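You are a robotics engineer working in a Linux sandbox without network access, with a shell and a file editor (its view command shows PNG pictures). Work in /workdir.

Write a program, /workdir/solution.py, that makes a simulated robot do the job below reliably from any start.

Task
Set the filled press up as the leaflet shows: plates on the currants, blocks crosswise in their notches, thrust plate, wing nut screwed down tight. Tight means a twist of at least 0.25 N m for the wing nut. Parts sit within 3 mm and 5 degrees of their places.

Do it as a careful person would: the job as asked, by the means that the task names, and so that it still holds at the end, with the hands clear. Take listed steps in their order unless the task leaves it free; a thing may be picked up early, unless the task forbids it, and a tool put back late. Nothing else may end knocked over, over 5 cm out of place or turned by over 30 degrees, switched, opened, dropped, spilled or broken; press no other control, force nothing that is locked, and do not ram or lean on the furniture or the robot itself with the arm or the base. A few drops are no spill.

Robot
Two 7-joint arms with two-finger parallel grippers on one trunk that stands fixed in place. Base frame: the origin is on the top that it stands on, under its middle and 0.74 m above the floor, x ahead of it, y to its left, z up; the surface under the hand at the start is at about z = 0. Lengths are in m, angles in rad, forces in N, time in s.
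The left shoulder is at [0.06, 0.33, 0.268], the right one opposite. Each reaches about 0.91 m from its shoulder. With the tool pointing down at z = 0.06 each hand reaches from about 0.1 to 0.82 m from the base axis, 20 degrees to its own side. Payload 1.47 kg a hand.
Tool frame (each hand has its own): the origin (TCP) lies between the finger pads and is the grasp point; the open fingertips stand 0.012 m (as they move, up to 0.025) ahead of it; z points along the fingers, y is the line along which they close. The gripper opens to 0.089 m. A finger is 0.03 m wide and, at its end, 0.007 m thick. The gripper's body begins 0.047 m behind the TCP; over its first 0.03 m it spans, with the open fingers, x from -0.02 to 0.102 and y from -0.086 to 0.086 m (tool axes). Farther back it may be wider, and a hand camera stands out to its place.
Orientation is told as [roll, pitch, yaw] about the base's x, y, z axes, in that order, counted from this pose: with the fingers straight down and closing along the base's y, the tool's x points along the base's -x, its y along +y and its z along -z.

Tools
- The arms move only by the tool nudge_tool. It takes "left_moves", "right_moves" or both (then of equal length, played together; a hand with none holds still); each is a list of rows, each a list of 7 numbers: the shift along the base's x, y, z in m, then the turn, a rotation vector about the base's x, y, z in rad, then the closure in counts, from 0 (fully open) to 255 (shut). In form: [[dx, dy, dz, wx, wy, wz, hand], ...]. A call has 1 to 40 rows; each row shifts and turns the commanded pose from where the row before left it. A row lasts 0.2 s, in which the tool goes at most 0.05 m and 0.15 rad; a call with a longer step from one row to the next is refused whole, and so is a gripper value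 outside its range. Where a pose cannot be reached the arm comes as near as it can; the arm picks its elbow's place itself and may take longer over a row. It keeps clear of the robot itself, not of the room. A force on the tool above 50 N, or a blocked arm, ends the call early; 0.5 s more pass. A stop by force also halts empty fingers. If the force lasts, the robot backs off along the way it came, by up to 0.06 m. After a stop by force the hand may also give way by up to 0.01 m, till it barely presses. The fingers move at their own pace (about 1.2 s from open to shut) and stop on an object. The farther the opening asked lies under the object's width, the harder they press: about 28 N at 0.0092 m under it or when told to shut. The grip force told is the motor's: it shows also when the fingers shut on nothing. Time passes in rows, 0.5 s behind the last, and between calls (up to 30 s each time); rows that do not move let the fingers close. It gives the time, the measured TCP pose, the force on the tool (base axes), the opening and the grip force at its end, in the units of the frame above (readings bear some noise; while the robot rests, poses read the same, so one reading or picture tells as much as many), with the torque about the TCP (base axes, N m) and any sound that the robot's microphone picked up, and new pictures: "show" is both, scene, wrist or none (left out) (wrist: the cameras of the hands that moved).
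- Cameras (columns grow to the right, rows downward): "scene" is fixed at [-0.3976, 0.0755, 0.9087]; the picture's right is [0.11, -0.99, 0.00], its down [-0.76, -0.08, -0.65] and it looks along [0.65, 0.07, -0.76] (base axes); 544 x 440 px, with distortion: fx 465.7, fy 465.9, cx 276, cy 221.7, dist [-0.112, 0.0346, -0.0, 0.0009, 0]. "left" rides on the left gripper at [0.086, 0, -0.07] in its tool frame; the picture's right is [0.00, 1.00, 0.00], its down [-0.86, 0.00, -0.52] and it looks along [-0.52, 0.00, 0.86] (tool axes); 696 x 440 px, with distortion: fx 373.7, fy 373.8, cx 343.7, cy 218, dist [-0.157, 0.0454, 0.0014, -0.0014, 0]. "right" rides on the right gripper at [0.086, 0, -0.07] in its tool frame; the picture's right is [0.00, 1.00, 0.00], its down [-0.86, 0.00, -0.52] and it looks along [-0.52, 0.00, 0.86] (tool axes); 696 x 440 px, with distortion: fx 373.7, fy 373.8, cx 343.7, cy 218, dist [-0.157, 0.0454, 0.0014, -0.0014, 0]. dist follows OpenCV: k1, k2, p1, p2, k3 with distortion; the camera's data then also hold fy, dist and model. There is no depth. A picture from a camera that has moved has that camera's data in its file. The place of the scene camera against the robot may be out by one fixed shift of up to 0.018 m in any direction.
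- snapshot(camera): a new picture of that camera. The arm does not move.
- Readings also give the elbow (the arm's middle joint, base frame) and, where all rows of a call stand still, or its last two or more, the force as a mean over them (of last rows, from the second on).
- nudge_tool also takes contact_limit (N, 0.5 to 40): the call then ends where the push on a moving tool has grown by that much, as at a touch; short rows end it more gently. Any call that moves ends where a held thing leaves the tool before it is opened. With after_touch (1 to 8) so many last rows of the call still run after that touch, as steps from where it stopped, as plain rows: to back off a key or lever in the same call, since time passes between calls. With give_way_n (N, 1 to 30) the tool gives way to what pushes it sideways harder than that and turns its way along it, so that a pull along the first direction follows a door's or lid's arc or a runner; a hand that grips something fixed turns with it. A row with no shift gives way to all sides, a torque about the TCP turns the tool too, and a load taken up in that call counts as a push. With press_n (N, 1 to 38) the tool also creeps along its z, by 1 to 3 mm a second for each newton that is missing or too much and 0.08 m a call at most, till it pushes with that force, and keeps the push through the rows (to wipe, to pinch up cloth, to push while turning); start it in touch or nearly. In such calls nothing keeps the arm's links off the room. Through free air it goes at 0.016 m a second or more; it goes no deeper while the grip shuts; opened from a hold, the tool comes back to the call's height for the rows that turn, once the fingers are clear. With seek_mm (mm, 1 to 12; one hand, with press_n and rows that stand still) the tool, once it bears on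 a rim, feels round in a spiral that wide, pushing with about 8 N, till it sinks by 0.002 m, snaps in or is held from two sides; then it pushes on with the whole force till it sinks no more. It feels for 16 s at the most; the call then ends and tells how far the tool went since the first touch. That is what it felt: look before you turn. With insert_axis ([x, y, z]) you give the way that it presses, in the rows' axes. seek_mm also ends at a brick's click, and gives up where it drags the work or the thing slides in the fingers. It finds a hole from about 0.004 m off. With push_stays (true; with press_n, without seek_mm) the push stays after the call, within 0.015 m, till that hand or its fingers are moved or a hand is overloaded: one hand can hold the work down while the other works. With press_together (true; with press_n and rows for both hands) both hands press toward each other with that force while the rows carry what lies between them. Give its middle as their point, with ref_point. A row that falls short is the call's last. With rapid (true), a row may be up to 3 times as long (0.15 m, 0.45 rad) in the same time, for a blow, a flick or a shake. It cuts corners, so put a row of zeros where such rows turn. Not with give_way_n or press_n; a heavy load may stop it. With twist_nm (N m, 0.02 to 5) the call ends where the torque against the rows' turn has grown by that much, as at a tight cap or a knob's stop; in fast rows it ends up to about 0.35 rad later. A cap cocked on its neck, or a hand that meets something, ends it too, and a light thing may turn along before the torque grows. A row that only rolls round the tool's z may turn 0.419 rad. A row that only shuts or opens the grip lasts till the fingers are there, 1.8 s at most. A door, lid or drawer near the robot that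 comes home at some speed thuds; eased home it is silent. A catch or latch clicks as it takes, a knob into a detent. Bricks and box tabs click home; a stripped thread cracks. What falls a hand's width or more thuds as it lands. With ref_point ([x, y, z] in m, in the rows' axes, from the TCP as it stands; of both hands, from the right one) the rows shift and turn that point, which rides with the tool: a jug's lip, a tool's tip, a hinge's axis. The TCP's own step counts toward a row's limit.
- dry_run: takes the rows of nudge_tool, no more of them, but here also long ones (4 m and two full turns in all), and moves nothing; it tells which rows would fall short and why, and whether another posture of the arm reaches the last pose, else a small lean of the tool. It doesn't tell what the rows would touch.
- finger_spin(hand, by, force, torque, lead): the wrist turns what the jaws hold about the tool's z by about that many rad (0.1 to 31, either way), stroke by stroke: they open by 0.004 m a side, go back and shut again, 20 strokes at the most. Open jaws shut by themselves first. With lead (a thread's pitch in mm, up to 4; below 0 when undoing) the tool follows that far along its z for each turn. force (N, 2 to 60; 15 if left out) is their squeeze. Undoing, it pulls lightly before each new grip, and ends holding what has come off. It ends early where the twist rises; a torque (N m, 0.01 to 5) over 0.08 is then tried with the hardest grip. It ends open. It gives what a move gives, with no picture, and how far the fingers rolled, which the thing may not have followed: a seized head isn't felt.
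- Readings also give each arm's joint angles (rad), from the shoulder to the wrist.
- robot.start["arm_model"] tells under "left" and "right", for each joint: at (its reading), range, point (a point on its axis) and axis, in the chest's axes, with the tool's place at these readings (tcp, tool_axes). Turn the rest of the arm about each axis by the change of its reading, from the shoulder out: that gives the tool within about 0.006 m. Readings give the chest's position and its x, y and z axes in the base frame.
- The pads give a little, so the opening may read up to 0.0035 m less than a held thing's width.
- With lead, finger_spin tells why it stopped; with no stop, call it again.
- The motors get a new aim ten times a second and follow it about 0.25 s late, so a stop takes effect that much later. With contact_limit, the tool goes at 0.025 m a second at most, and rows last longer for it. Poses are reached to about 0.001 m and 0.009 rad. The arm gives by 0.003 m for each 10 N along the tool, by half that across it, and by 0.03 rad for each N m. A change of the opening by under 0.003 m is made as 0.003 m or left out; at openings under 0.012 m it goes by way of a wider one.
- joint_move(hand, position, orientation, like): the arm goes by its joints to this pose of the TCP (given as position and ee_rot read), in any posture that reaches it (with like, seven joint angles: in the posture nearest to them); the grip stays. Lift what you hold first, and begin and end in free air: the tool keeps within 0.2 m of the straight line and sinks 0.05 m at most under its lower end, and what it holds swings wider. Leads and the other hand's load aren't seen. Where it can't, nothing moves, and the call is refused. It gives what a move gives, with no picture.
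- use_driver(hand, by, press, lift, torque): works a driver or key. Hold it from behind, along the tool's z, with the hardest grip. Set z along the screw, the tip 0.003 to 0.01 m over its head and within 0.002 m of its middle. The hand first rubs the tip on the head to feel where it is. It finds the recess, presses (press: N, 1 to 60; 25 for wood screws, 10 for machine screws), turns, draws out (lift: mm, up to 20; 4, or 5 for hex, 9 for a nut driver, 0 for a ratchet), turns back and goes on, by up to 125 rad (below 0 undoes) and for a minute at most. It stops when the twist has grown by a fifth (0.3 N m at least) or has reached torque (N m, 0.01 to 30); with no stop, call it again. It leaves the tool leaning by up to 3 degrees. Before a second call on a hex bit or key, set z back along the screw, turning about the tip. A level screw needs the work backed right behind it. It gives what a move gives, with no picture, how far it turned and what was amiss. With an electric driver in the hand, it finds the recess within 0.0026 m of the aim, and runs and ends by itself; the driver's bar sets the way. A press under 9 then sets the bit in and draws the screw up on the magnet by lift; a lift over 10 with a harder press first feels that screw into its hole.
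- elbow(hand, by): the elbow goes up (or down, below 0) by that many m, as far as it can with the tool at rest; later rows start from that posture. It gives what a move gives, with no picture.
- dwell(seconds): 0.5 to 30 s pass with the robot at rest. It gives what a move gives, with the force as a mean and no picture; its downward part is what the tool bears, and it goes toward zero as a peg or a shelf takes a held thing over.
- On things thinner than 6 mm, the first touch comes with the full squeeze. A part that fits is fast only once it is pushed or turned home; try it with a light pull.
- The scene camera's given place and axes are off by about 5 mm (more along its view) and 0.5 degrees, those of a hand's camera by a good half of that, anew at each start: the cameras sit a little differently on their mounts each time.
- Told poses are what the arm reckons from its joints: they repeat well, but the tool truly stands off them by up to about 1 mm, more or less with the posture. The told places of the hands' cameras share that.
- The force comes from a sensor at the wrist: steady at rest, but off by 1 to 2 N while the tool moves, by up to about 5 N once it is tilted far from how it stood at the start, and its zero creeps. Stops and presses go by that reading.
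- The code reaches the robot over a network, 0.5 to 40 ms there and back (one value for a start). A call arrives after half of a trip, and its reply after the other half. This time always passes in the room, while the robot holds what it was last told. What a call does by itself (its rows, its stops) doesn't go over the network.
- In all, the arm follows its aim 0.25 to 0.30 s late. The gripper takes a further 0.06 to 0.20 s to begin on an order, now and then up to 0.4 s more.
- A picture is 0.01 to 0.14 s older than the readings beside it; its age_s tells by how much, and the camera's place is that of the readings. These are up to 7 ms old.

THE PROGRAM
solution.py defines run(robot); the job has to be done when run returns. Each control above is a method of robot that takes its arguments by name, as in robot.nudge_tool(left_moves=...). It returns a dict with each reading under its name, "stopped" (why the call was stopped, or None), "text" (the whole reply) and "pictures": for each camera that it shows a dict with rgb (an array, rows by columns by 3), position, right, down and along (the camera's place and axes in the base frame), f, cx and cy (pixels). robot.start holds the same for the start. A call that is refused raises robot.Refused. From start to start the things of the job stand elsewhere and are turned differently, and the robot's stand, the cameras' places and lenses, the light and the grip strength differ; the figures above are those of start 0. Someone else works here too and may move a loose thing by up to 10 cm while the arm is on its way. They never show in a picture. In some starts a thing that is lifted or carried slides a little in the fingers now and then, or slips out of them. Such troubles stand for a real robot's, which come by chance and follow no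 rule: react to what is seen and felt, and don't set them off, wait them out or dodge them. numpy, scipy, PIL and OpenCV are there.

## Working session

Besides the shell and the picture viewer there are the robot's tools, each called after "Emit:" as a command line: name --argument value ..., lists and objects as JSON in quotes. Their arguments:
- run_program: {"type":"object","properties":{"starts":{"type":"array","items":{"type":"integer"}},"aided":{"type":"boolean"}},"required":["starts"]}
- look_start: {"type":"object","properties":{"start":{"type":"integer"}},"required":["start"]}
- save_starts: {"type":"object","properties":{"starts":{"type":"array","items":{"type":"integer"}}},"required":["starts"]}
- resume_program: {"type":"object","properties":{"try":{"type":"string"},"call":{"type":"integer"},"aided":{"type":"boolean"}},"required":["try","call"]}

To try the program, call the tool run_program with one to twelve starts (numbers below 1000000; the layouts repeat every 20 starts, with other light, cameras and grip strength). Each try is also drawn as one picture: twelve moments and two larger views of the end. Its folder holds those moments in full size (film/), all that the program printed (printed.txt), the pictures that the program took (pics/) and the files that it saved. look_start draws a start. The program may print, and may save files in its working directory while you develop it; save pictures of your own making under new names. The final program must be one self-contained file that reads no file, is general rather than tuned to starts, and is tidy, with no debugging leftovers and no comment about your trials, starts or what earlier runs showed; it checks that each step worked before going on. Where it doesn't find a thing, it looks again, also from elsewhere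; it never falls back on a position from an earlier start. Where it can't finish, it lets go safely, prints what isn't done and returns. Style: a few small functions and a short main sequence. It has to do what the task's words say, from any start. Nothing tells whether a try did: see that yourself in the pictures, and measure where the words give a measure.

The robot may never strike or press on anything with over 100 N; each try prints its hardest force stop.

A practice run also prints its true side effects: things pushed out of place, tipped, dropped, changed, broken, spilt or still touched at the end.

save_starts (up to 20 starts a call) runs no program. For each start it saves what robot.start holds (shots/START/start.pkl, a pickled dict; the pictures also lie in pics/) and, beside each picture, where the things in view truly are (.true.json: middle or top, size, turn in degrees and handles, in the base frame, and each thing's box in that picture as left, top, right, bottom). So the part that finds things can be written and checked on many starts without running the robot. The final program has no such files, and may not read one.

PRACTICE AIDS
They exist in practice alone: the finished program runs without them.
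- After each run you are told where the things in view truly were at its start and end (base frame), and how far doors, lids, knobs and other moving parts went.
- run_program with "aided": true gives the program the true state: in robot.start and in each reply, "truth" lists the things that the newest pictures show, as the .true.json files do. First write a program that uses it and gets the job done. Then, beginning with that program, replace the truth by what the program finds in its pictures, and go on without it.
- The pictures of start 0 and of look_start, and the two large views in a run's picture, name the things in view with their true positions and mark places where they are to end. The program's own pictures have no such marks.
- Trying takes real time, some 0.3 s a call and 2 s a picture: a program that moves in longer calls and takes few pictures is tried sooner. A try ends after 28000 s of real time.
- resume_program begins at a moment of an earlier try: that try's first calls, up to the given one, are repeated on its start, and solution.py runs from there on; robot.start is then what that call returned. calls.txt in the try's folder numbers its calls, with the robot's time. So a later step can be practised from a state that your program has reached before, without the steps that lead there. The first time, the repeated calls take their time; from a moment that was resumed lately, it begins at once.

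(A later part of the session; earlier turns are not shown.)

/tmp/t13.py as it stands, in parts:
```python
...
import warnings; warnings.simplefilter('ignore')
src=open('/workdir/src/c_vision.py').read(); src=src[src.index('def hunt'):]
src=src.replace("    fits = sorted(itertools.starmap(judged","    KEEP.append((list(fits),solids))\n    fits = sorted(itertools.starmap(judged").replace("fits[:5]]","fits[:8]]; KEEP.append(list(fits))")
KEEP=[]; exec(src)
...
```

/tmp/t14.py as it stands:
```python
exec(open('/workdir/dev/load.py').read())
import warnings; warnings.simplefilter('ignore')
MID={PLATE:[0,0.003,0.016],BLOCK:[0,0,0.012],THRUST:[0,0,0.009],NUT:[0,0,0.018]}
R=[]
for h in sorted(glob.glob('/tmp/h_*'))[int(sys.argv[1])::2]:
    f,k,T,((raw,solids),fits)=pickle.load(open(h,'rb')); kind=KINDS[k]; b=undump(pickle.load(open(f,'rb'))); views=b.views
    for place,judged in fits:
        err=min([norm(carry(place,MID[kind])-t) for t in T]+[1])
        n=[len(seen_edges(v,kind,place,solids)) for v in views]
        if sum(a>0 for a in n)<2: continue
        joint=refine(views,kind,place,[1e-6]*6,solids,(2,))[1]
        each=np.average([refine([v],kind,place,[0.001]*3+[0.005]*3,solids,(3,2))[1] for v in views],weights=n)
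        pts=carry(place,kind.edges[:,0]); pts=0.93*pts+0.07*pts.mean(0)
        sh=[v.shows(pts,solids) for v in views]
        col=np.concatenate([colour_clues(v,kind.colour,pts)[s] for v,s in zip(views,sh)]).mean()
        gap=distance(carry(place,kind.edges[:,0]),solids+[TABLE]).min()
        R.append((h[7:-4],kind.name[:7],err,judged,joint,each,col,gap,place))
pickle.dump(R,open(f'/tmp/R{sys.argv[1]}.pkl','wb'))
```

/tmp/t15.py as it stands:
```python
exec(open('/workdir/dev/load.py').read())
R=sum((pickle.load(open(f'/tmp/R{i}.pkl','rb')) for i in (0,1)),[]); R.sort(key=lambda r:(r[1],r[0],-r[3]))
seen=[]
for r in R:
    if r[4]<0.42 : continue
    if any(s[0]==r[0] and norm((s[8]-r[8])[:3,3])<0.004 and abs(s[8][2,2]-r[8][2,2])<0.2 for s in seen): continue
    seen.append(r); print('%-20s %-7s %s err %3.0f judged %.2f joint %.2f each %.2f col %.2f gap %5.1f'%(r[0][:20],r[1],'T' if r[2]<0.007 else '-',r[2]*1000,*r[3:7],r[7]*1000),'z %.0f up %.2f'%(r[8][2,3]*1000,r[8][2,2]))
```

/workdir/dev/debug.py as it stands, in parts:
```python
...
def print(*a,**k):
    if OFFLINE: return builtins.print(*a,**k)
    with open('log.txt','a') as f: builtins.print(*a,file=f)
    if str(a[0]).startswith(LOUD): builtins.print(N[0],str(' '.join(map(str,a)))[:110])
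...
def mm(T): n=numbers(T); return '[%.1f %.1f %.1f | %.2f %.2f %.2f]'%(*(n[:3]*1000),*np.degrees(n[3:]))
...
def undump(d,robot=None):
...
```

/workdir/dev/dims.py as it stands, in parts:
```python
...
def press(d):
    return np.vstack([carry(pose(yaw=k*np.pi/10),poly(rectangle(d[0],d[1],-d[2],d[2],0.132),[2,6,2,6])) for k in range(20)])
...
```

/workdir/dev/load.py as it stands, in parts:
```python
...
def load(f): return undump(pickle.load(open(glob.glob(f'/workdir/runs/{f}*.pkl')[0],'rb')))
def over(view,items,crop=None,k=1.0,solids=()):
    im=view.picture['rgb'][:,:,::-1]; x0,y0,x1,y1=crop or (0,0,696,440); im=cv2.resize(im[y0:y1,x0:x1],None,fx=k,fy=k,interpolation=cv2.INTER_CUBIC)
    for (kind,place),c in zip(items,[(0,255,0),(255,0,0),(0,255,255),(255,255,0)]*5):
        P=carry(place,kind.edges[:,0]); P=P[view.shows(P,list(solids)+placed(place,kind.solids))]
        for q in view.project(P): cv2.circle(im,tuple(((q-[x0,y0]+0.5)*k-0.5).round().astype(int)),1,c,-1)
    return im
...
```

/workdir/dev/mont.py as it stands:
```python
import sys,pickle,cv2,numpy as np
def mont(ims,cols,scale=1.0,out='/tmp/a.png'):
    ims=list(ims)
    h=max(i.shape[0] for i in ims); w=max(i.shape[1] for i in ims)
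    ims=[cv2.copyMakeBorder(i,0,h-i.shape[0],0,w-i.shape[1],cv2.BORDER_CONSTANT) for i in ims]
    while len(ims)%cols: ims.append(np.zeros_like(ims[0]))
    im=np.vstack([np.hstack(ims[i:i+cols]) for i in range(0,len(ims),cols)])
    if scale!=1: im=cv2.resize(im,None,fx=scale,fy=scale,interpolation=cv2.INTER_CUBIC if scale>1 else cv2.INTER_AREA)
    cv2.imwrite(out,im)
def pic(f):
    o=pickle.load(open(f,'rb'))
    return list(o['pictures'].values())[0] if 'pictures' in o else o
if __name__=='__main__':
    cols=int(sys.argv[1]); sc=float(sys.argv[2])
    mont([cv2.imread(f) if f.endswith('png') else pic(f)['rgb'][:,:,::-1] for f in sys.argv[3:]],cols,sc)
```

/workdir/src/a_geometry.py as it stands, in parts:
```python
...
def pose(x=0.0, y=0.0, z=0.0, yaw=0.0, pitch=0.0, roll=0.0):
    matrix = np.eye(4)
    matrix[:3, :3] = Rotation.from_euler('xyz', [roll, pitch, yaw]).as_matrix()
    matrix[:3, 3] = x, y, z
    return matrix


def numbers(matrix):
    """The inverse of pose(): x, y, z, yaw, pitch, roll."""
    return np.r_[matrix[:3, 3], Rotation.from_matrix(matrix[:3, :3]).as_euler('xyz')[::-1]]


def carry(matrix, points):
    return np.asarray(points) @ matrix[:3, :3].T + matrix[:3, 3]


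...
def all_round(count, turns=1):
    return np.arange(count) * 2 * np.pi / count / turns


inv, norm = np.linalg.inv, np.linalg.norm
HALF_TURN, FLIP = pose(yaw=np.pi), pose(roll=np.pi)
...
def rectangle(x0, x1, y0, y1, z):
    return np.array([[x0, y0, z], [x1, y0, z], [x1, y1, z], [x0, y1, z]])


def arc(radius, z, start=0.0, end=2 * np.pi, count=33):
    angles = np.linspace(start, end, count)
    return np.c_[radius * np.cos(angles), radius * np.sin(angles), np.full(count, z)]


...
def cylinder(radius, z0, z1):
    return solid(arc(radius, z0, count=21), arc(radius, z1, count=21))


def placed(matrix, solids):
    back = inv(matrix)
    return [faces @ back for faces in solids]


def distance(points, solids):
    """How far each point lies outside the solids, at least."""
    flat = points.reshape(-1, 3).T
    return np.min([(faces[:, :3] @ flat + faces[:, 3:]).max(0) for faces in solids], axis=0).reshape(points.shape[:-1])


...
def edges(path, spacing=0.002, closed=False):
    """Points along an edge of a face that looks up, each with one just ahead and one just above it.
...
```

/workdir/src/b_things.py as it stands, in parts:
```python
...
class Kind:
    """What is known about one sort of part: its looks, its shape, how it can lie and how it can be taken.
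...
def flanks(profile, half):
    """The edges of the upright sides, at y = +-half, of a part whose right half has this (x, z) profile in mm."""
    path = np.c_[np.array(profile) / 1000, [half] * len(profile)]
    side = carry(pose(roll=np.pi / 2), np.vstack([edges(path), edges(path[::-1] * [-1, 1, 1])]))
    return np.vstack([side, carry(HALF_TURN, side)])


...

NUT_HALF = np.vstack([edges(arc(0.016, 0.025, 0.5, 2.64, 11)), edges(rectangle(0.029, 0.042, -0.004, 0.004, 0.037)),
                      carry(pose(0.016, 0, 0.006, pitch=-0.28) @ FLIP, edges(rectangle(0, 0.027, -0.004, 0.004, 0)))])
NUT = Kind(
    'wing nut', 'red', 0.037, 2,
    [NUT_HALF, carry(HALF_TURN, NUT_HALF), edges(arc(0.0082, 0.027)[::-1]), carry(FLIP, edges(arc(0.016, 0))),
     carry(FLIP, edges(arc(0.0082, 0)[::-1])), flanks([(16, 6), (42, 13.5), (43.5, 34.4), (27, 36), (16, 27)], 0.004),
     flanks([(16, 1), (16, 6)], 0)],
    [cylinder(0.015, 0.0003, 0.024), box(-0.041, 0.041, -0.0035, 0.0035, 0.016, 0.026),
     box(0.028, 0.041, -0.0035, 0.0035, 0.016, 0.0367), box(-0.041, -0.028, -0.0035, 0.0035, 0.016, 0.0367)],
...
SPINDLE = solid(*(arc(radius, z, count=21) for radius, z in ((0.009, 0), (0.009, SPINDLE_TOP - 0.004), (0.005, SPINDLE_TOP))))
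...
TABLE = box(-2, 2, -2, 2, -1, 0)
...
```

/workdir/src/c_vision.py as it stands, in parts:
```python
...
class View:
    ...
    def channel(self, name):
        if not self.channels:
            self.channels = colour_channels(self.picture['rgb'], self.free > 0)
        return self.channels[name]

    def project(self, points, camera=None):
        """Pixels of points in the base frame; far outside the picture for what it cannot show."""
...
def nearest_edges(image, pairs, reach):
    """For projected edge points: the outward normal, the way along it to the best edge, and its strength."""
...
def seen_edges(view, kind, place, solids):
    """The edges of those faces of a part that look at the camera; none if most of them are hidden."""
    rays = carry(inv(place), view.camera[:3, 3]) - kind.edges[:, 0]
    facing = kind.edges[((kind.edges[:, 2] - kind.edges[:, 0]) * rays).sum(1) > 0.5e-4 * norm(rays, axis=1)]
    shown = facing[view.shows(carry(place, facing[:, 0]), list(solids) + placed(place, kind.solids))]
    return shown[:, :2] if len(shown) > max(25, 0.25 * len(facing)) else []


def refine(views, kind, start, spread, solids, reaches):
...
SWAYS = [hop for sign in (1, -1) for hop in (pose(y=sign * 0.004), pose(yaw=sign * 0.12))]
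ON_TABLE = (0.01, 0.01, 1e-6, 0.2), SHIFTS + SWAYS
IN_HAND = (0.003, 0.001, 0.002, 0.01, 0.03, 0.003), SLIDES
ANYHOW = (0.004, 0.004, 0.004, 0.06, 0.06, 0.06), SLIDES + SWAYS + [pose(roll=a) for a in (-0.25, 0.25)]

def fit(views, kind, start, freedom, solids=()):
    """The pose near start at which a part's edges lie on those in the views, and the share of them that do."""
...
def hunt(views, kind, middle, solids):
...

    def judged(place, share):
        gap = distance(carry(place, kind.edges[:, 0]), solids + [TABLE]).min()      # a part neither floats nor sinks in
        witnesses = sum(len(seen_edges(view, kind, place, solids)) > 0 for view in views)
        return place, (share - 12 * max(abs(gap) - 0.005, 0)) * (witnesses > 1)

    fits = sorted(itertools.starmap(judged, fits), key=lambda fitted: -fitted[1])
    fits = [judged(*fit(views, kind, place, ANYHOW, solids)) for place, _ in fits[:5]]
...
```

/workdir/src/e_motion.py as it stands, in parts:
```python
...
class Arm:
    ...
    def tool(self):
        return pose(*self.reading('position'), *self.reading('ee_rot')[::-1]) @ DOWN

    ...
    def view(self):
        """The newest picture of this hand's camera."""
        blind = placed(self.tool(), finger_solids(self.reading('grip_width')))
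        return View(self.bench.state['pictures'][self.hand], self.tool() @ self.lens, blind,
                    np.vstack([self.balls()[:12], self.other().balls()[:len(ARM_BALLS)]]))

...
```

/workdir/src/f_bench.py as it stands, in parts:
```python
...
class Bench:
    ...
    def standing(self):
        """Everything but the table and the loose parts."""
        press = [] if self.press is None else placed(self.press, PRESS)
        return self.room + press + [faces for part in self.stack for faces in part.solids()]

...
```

View /tmp/a.png

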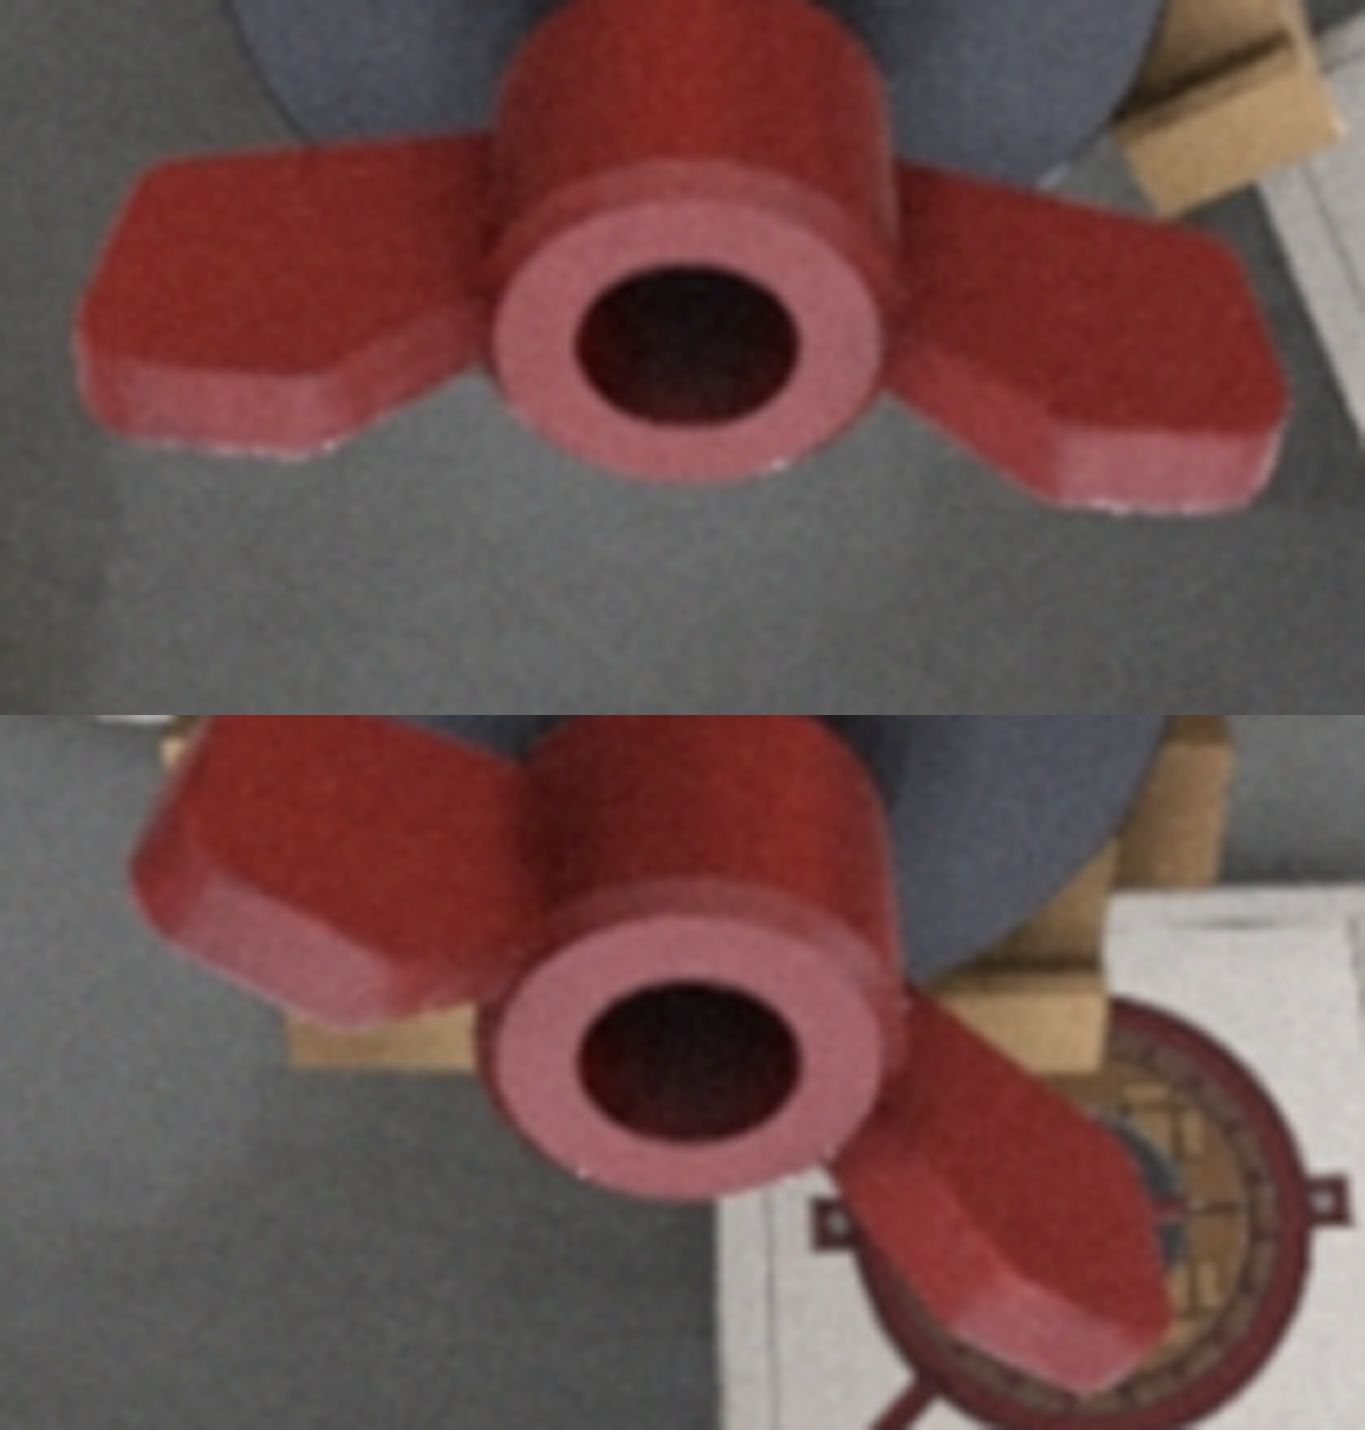

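```bash
cd /workdir && cat > /tmp/t12.py <<'E'
exec(open('/workdir/dev/load.py').read())
from scipy.optimize import least_squares
R=sum((pickle.load(open(f'/tmp/R{i}.pkl','rb')) for i in (0,1)),[])
name='17_0498_examine'
r=max([r for r in R if r[0]==name and r[2]<0.007],key=lambda r:r[3]); b=load('021_start17/'+name[3:9]); place=r[8]
v=b.views[0]; c=v.project(place[:3,3]+[0,0,0.022]).astype(int); x0=int(c[0]-105); y0=int(c[1]-45)
side=np.sign(carry(inv(place),v.camera[:3,3])[1])
for q,y in [((495,130),4),((152,168),4),((82,320),4),((112,368),4),((316,378),4),((455,305),4),((890,160),4),((1232,243),4),((1289,388),4),((1262,432),4),((1062,428),4),((925,340),4),((120,438),-4),((320,457),-4),((1050,505),-4),((1240,508),-4),((480,372),-4),((885,392),-4)]:
    px=(np.array(q)+0.5)/6.5-0.5+[x0,y0]
    s=least_squares(lambda p:v.project(carry(place,[p[0]/1000,side*y/1000,p[1]/1000]))-px,[0,20]); print(q,y,s.x.round(1))
E
python3 /tmp/t12.py
```

```text
(495, 130) 4 [-15.7   8.9]
(152, 168) 4 [-41.1  16.7]
(82, 320) 4 [-42.8  33.3]
(112, 368) 4 [-39.7  37.6]
(316, 378) 4 [-25.8  37. ]
(455, 305) 4 [-17.   28.7]
(890, 160) 4 [15.4  8.9]
(1232, 243) 4 [41.8 16.1]
(1289, 388) 4 [43.4 31.5]
(1262, 432) 4 [40.6 36. ]
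(1062, 428) 4 [26.1 36.7]
(925, 340) 4 [16.9 28.8]
(120, 438) -4 [-39.8  36.6]
(320, 457) -4 [-25.5  36.8]
(1050, 505) -4 [26.6 36.6]
(1240, 508) -4 [40.8 35.9]
(480, 372) -4 [-15.   27.2]
(885, 392) -4 [15.2 26.3]
```

```bash
cd /workdir && cat > /tmp/t16.py <<'E'
exec(open('/workdir/dev/load.py').read())
import warnings; warnings.simplefilter('ignore')
R=sum((pickle.load(open(f'/tmp/R{i}.pkl','rb')) for i in (0,1)),[])
cases={}
def add(g,*a): cases.setdefault(g,[]).append(a)
for name in sorted({r[0] for r in R if r[1]=='wing nu' and r[2]<0.004}):
    r=max([r for r in R if r[0]==name and r[2]<0.004],key=lambda r:r[3]); i,n,k=name.split('_'); b=load(('020' if k=='drop' else '021')+f'_start{i}/{n}_{k}')
    add('spindle' if r[8][2,3]>0.2 else 'tipped' if r[8][2,2]<0.8 else 'far',b.views,r[8],ANYHOW,b.standing())
for f in sorted(glob.glob('/workdir/runs/021_start*/*_h*.pkl'))+sorted(glob.glob('/workdir/runs/021_start*/*_nut.pkl')):
    d=pickle.load(open(f,'rb')); a=d['arms'][d['main']]
    if 'held' in f and a[1] and a[1][0]==3 and a[1][1][2,2]<-0.9:
        b=undump(d); add('held',[b.main.view()],b.main.tool()@b.main.held.place,IN_HAND,placed(b.press,[SPINDLE]))
    if 'hover' in f and len(d['stack'])==9:
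        b=undump(d); p=[p for p in b.loose if p.kind is NUT]
        if p and p[0].place[2,2]>0.999 and abs(p[0].place[2,3])<0.001: add('hover',[b.main.view()],p[0].place,ON_TABLE,b.standing())
    if '_nut' in f:
        b=undump(d); v=b.main.view(); sp=placed(b.press,[SPINDLE]); st=max((refine([v],NUT,b.press@pose(z=z,yaw=yaw),ANYHOW[0],sp,(9,5,3,2)) for yaw in all_round(12,2) for z in (0.227,0.217)),key=lambda f:f[1])[0]
        add('nut',[v],st,ANYHOW,sp)
for g in cases: cases[g]=cases[g][:12]
WING=[(16,9),(41.5,16.3),(43.2,32.5),(40.2,36.7),(26,36.7),(16,27.8)]
def faces(which,closed):
    out=[]
    for i in which:
        (x0,z0),(x1,z1)=np.array(WING[i:i+2])/1000; T=pose(x0,0,z0,pitch=-np.arctan2(z1-z0,x1-x0))@FLIP; r=rectangle(0,np.hypot(x1-x0,z1-z0),-0.004,0.004,0)
        out+=[carry(T,edges(r,closed=True))] if closed else [carry(T,edges(r[:2])),carry(T,edges(r[2:]))]
    return out
def model(extra):
    half=np.vstack([edges(arc(0.016, 0.025, 0.5, 2.64, 11))]+extra)
    return np.vstack([half,carry(HALF_TURN,half),edges(arc(0.0082, 0.027)[::-1]), carry(FLIP, edges(arc(0.016, 0))),carry(FLIP, edges(arc(0.0082, 0)[::-1])), flanks(WING, 0.004),flanks([(16, 1), (16, 9)], 0)])
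V={'now':NUT.edges,'open all':model(faces(range(5),False)),'closed all':model(faces(range(5),True)),'top,under closed':model(faces((0,3),True)),'open+tip':model(faces((0,1,3,4),False)+faces((2,),True))}
for name,E in V.items():
    NUT.edges=E; print(name)
    for g,L in cases.items():
        out=[fit(v,NUT,p,fr,s) for v,p,fr,s in L]; D=np.array([numbers(inv(c[1])@o[0]) for c,o in zip(L,out)])
        print('   %-8s n=%d share'%(g,len(L)),np.percentile([o[1] for o in out],[0,50,100]).round(2),'dz %.1f+-%.1f'%(D[:,2].mean()*1000,D[:,2].std()*1000),'tilt %.1f'%np.degrees(np.median([np.arccos(min(1,o[0][2,2])) for o in out])),'z',np.median([o[0][2,3] for o in out]).round(4),flush=True)
E
time python3 /tmp/t16.py
```

```text
Traceback (most recent call last):
  File "/tmp/t16.py", line 15, in <module>
    if p and p[0].place[2,2]>0.999 and abs(p[0].place[2,3])<0.001: add('hover',[b.main.view()],p[0].place,ON_TABLE,b.standing())
                                                                                ~~~~~~~~~~~^^
  File "/workdir/src/e_motion.py", line 41, in view
    return View(self.bench.state['pictures'][self.hand], self.tool() @ self.lens, blind,
                ~~~~~~~~~~~~~~~~~~~~~~~~~~~~^^^^^^^^^^^
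KeyError: 'left'

real	0m1.397s
user	0m0.993s
sys	0m0.294s
```

```bash
cd /workdir && sed -i "s/    if 'held' in f and a\[1\]/    if ('left','right')[d['main']] not in d['state']['pictures']: continue\n    if 'held' in f and a[1]/" /tmp/t16.py && time python3 /tmp/t16.py
```

```text
now
   tipped   n=5 share [0.71 0.87 0.91] dz 0.2+-0.3 tilt 91.0 z 0.0156
   far      n=1 share [0.84 0.84 0.84] dz -0.2+-0.0 tilt 5.3 z -0.0009
   spindle  n=8 share [0.56 0.58 0.64] dz 0.0+-0.0 tilt 0.6 z 0.2259
   hover    n=7 share [0.86 0.88 0.9 ] dz 0.0+-0.0 tilt 0.0 z -0.0
   held     n=12 share [0.62 0.69 0.76] dz -0.2+-0.5 tilt 0.6 z 0.2413
   nut      n=12 share [0.67 0.87 0.92] dz 0.3+-0.5 tilt 0.7 z 0.2213
open all
   tipped   n=5 share [0.71 0.75 0.86] dz -1.6+-1.0 tilt 93.1 z 0.0182
   far      n=1 share [0.81 0.81 0.81] dz 0.3+-0.0 tilt 1.7 z -0.0005
   spindle  n=8 share [0.52 0.73 0.78] dz -0.1+-0.1 tilt 0.4 z 0.2258
   hover    n=7 share [0.88 0.98 1.  ] dz 0.0+-0.0 tilt 0.0 z -0.0
   held     n=12 share [0.64 0.75 0.83] dz -0.2+-0.4 tilt 0.5 z 0.2413
   nut      n=12 share [0.61 0.92 1.  ] dz 0.3+-0.6 tilt 0.4 z 0.2214
closed all
   tipped   n=5 share [0.71 0.75 0.88] dz -1.6+-1.0 tilt 92.9 z 0.0182
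   far      n=1 share [0.74 0.74 0.74] dz 1.2+-0.0 tilt 1.1 z 0.0004
   spindle  n=8 share [0.43 0.65 0.72] dz -0.0+-0.1 tilt 0.4 z 0.2258
   hover    n=7 share [0.73 0.8  0.85] dz 0.0+-0.0 tilt 0.0 z -0.0
   held     n=12 share [0.49 0.6  0.72] dz -0.0+-0.3 tilt 0.6 z 0.2414
   nut      n=12 share [0.49 0.8  0.89] dz 0.3+-0.8 tilt 0.4 z 0.2215
top,under closed
   tipped   n=5 share [0.71 0.75 0.86] dz -1.5+-1.2 tilt 93.6 z 0.0182
   far      n=1 share [0.83 0.83 0.83] dz 0.9+-0.0 tilt 2.5 z 0.0002
   spindle  n=8 share [0.5  0.69 0.76] dz -0.0+-0.1 tilt 0.3 z 0.2258
   hover    n=7 share [0.83 0.88 0.9 ] dz 0.0+-0.0 tilt 0.0 z -0.0
   held     n=12 share [0.62 0.7  0.77] dz -0.1+-0.4 tilt 0.5 z 0.2413
   nut      n=12 share [0.81 0.89 0.95] dz 0.4+-0.6 tilt 0.4 z 0.2217
open+tip
   tipped   n=5 share [0.71 0.75 0.86] dz -1.6+-1.0 tilt 93.0 z 0.0182
   far      n=1 share [0.77 0.77 0.77] dz -0.2+-0.0 tilt 0.7 z -0.0011
   spindle  n=8 share [0.49 0.71 0.76] dz -0.1+-0.1 tilt 0.4 z 0.2258
   hover    n=7 share [0.85 0.94 0.95] dz 0.0+-0.0 tilt 0.0 z -0.0
   held     n=12 share [0.6  0.68 0.8 ] dz -0.2+-0.4 tilt 0.9 z 0.2413
   nut      n=12 share [0.58 0.88 0.94] dz 0.3+-0.6 tilt 0.5 z 0.2214
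real	0m43.318s
user	0m42.456s
sys	0m1.009s
```

```bash
cd /workdir && sed -i '/^for name,E in V.items/,$d' /tmp/t16.py && cp /tmp/t16.py /tmp/t17.py && cat >> /tmp/t17.py <<'E'
NUT.edges=V['open all']; ims=[]
for g in ('tipped','spindle','nut'):
  out=[fit(vs,NUT,p,fr,s) for vs,p,fr,s in cases[g]]; print([round(o[1],2) for o in out])
  for j in np.argsort([o[1] for o in out])[:2 if g!='spindle' else 1]:
    vs,p,fr,s=cases[g][j]; place=out[j][0]; print(g,mm(place),out[j][1])
    for v in vs:
        P=seen_edges(v,NUT,place,s)
        if not len(P): continue
        k=norm((v.camera-place)[:3,3])/0.13*2.2; w,h=int(450/k),int(330/k)
        c=v.project(carry(place,[0,0,0.018])).astype(int); x0=int(np.clip(c[0]-w//2,0,696-w)); y0=int(np.clip(c[1]-h//2,0,440-h))
        im=over(v,[],(x0,y0,x0+w,y0+h),k)
        px=v.project(carry(place,P)); n,ww,ss=nearest_edges(v.channel('red edge'),px,2)
        for q,ok in zip(px[:,0],(abs(ww)<0.9)&(ss>0.012)): cv2.circle(im,tuple(((q-[x0,y0]+0.5)*k-0.5).round().astype(int)),1,(0,255,0) if ok else (255,0,0),-1)
        ims.append(im)
mont(ims,3,1)
E
python3 /tmp/t17.py
```

```text
[np.float64(0.73), np.float64(0.71), np.float64(0.8), np.float64(0.86), np.float64(0.75)]
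tipped [195.2 273.8 19.3 | 93.40 -14.45 99.64] 0.7132352941176471
tipped [223.1 320.9 13.6 | -107.32 11.37 83.64] 0.7280966767371602
[np.float64(0.52), np.float64(0.68), np.float64(0.73), np.float64(0.76), np.float64(0.76), np.float64(0.78), np.float64(0.69), np.float64(0.74)]
spindle [450.1 -40.8 225.3 | -129.44 0.17 0.56] 0.5230414746543779
[np.float64(0.84), np.float64(0.92), np.float64(0.96), np.float64(0.85), np.float64(0.98), np.float64(0.91), np.float64(0.94), np.float64(0.93), np.float64(1.0), np.float64(0.92), np.float64(0.97), np.float64(0.61)]
nut [417.2 217.8 216.1 | -5.33 1.12 -0.97] 0.6145833333333334
nut [416.8 218.5 227.7 | -125.19 -0.52 -0.42] 0.84375
```

View /tmp/a.png

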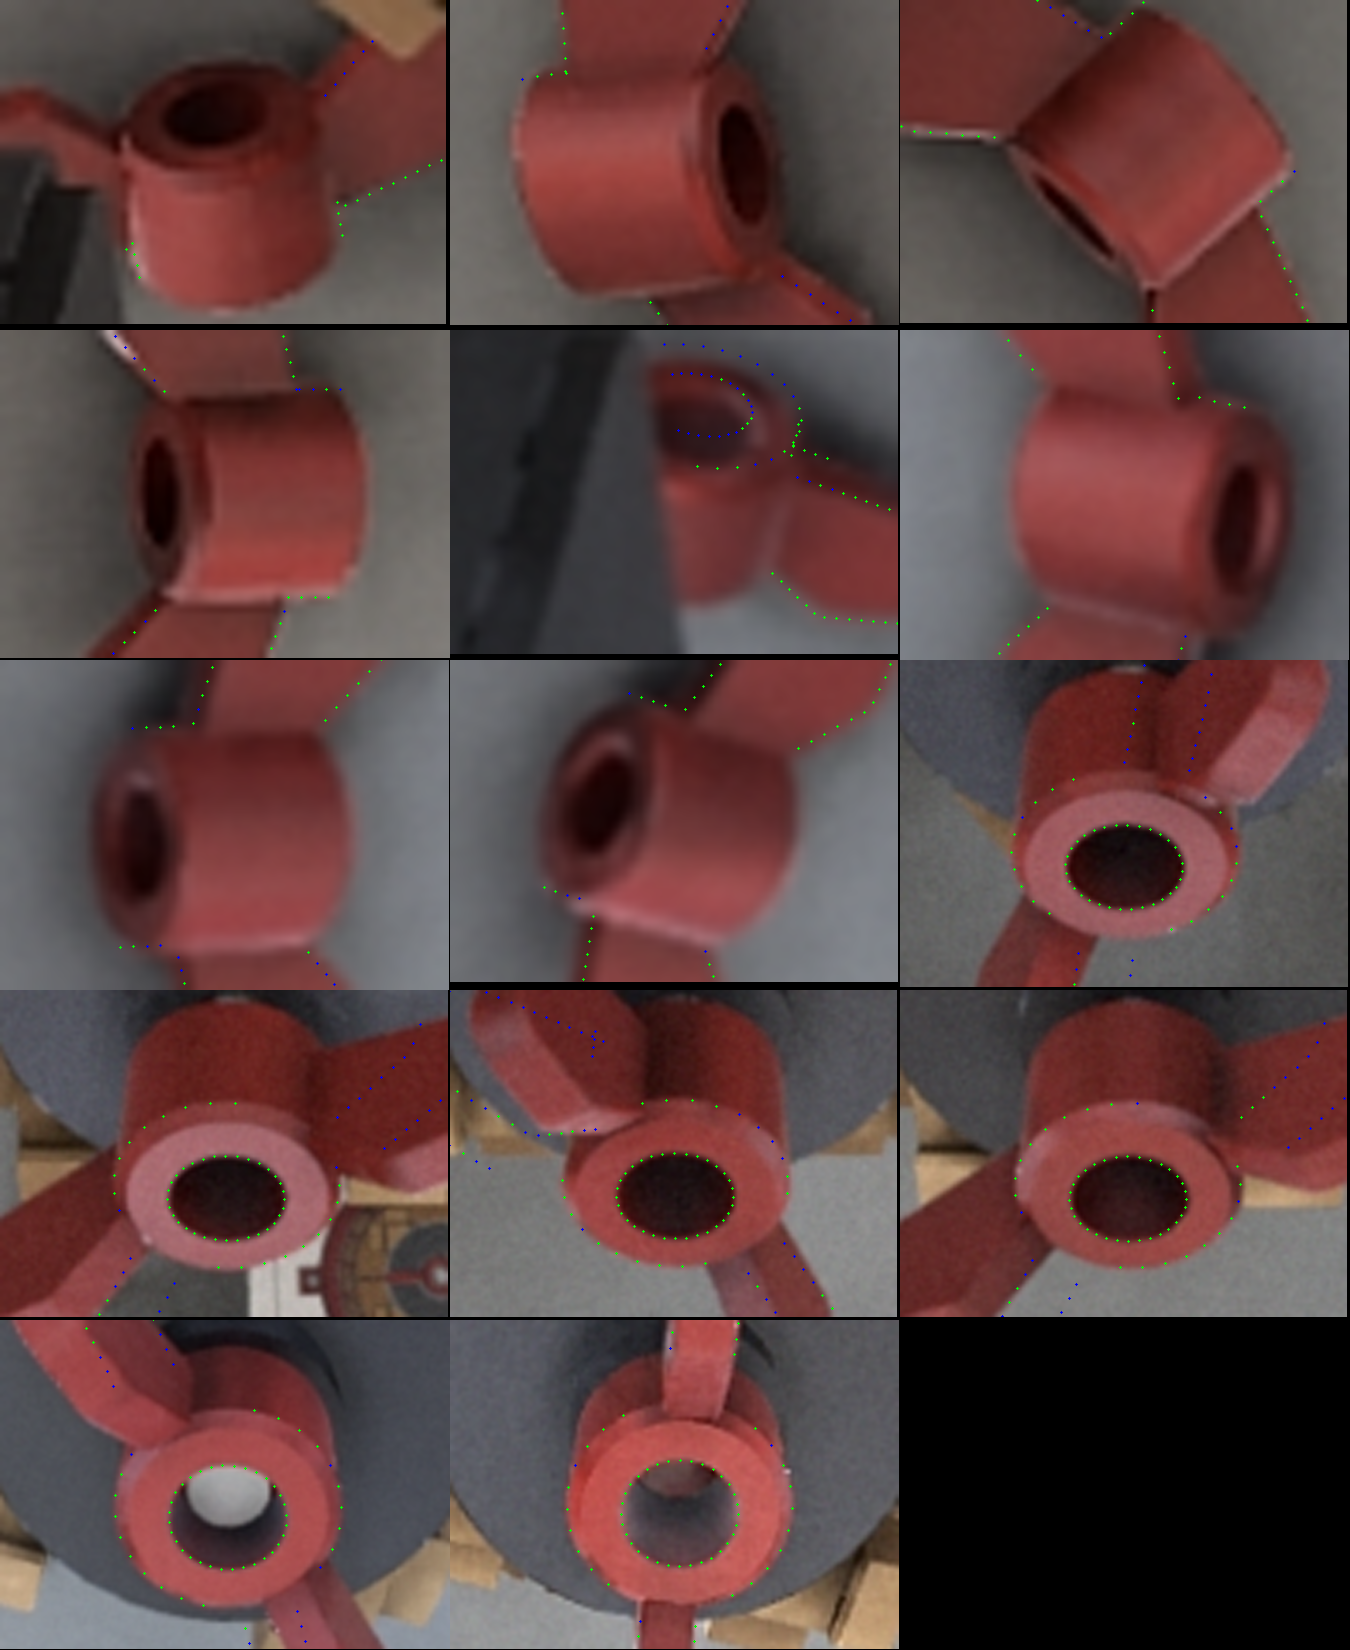

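```bash
cd /workdir && cp /tmp/t16.py /tmp/t17.py && cat >> /tmp/t17.py <<'E'
NUT.edges=V['open all']; ims=[]
vs,p,fr,s=cases['nut'][-1]; v=vs[0]; print(mm(p))
c=pose(*p[:2,3])
for z in (0.227,0.217):
  for yaw in all_round(12,2):
    st=c@pose(z=z,yaw=yaw); o=refine([v],NUT,st,ANYHOW[0],s,(9,5,3,2)); print(z,round(np.degrees(yaw)),len(seen_edges(v,NUT,st,s)),mm(o[0]),round(o[1],2), round(refine([v],NUT,o[0],ANYHOW[0],s,(3,2))[1],2))
E
python3 /tmp/t17.py
```

```text
[417.2 218.1 216.0 | -4.83 0.97 -0.13]
0.227 0 96 [418.8 217.0 229.1 | 1.01 1.67 -1.43] 0.3 0.29
0.227 15 97 [417.0 218.7 224.7 | 13.20 -0.87 0.06] 0.36 0.39
0.227 30 107 [417.6 218.2 226.1 | 29.65 -0.08 -0.24] 0.2 0.2
0.227 45 112 [418.2 218.4 226.6 | 44.55 -0.03 -0.35] 0.2 0.19
0.227 60 128 [418.3 217.0 228.1 | 59.33 0.07 0.97] 0.2 0.19
0.227 75 115 [418.8 217.4 227.7 | 73.05 0.59 -0.96] 0.15 0.17
0.227 90 105 [418.2 217.6 227.6 | 90.80 -0.88 0.66] 0.2 0.15
0.227 105 102 [418.0 218.0 226.8 | 104.28 0.25 -0.13] 0.17 0.17
0.227 120 96 [418.2 218.0 226.7 | 118.20 0.37 -0.42] 0.14 0.15
0.227 135 96 [417.9 218.8 225.9 | 134.53 0.26 -0.57] 0.18 0.19
0.227 150 96 [418.3 217.8 227.2 | 147.93 -0.11 -0.55] 0.2 0.21
0.227 165 96 [417.6 218.1 225.6 | 168.32 0.88 0.06] 0.23 0.24
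0.217 0 96 [417.8 218.1 216.1 | 6.38 -0.15 -0.12] 0.86 0.83
0.217 15 103 [417.9 218.4 216.0 | 17.35 -0.61 0.33] 0.59 0.59
0.217 30 107 [417.6 218.0 216.1 | 28.06 0.33 -0.29] 0.54 0.57
0.217 45 104 [418.0 218.6 216.0 | 47.24 -1.16 -0.03] 0.58 0.58
0.217 60 104 [418.2 218.6 216.0 | 62.68 -1.41 -0.59] 0.5 0.49
0.217 75 104 [417.5 218.0 215.9 | 73.38 0.47 0.25] 0.47 0.48
0.217 90 106 [418.9 217.8 217.2 | 87.14 0.05 -1.50] 0.51 0.49
0.217 105 108 [418.0 217.8 216.4 | 100.20 0.79 -0.23] 0.44 0.44
0.217 120 96 [417.9 218.1 216.1 | 118.99 0.29 -0.26] 0.5 0.5
0.217 135 96 [417.5 218.3 216.1 | 136.08 -0.54 0.19] 0.48 0.48
0.217 150 96 [417.7 218.4 216.2 | 148.96 -0.41 -0.56] 0.47 0.47
0.217 165 96 [417.8 218.2 216.3 | 166.02 -0.14 -0.22] 0.54 0.55
```

```bash
cd /workdir && python3 - <<'E'
p='src/b_things.py'; s=open(p).read()
old=s[s.index("NUT_HALF = "):s.index("    [cylinder(0.015, 0.0003, 0.024)")]
new='''WING = [(16, 9), (41.5, 16.3), (43.2, 32.5), (40.2, 36.7), (26, 36.7), (16, 27.8)]
NUT_HALF = np.vstack([edges(arc(0.016, 0.025, 0.5, 2.64, 11))] + [
    carry(pose(x0, 0, z0, 0, np.arctan2(z0 - z1, x1 - x0)) @ FLIP, edges(side))
    for (x0, z0), (x1, z1) in np.stack([WING[:-1], WING[1:]], axis=1) / 1000
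    for side in np.split(rectangle(0, np.hypot(x1 - x0, z1 - z0), -0.004, 0.004, 0), 2)])
NUT = Kind(
    'wing nut', 'red', 0.037, 2,
    [NUT_HALF, carry(HALF_TURN, NUT_HALF), edges(arc(0.0082, 0.027)[::-1]), carry(FLIP, edges(arc(0.016, 0))),
     carry(FLIP, edges(arc(0.0082, 0)[::-1])), flanks(WING, 0.004), flanks([(16, 1), (16, 9)], 0)],
'''
s=s.replace(old,new); open(p,'w').write(s)

p='src/c_vision.py'; s=open(p).read()
s=s.replace("SLIDES + SWAYS + [pose(roll=a) for a in (-0.25, 0.25)]","SLIDES + SWAYS + TILTS")
s=s.replace("ON_TABLE = (0.01","TILTS = [hop for angle in (0.27, -0.27) for hop in (pose(roll=angle), pose(yaw=angle))]\nON_TABLE = (0.01")
old=s[s.index("    def judged(place, share):"):s.index("    fits = sorted(itertools.starmap")]
new='''    def judged(place, share):
        gaps = distance(carry(place, kind.edges[:, 0]), solids + [TABLE])       # a part neither floats nor sinks in
        witnesses = sum(len(seen_edges(view, kind, place, solids)) > 0 for view in views)
        return place, (share - 10 * max(abs(gaps.min()) - 0.005, 0)) * np.mean(gaps > -0.004) * (witnesses > 1)

'''
s=s.replace(old,new); open(p,'w').write(s)
E
rm -f /tmp/h_*; export OMP_NUM_THREADS=1; (python3 /tmp/t13.py 0 > /tmp/o1.txt 2>&1 & python3 /tmp/t13.py 1 > /tmp/o2.txt 2>&1; wait; python3 /tmp/t14.py 0 & python3 /tmp/t14.py 1; wait; python3 /tmp/t15.py > /tmp/o3.txt) > /dev/null 2>&1 &
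sleep 20; cat /tmp/o1.txt
```

```text
(no output)
```

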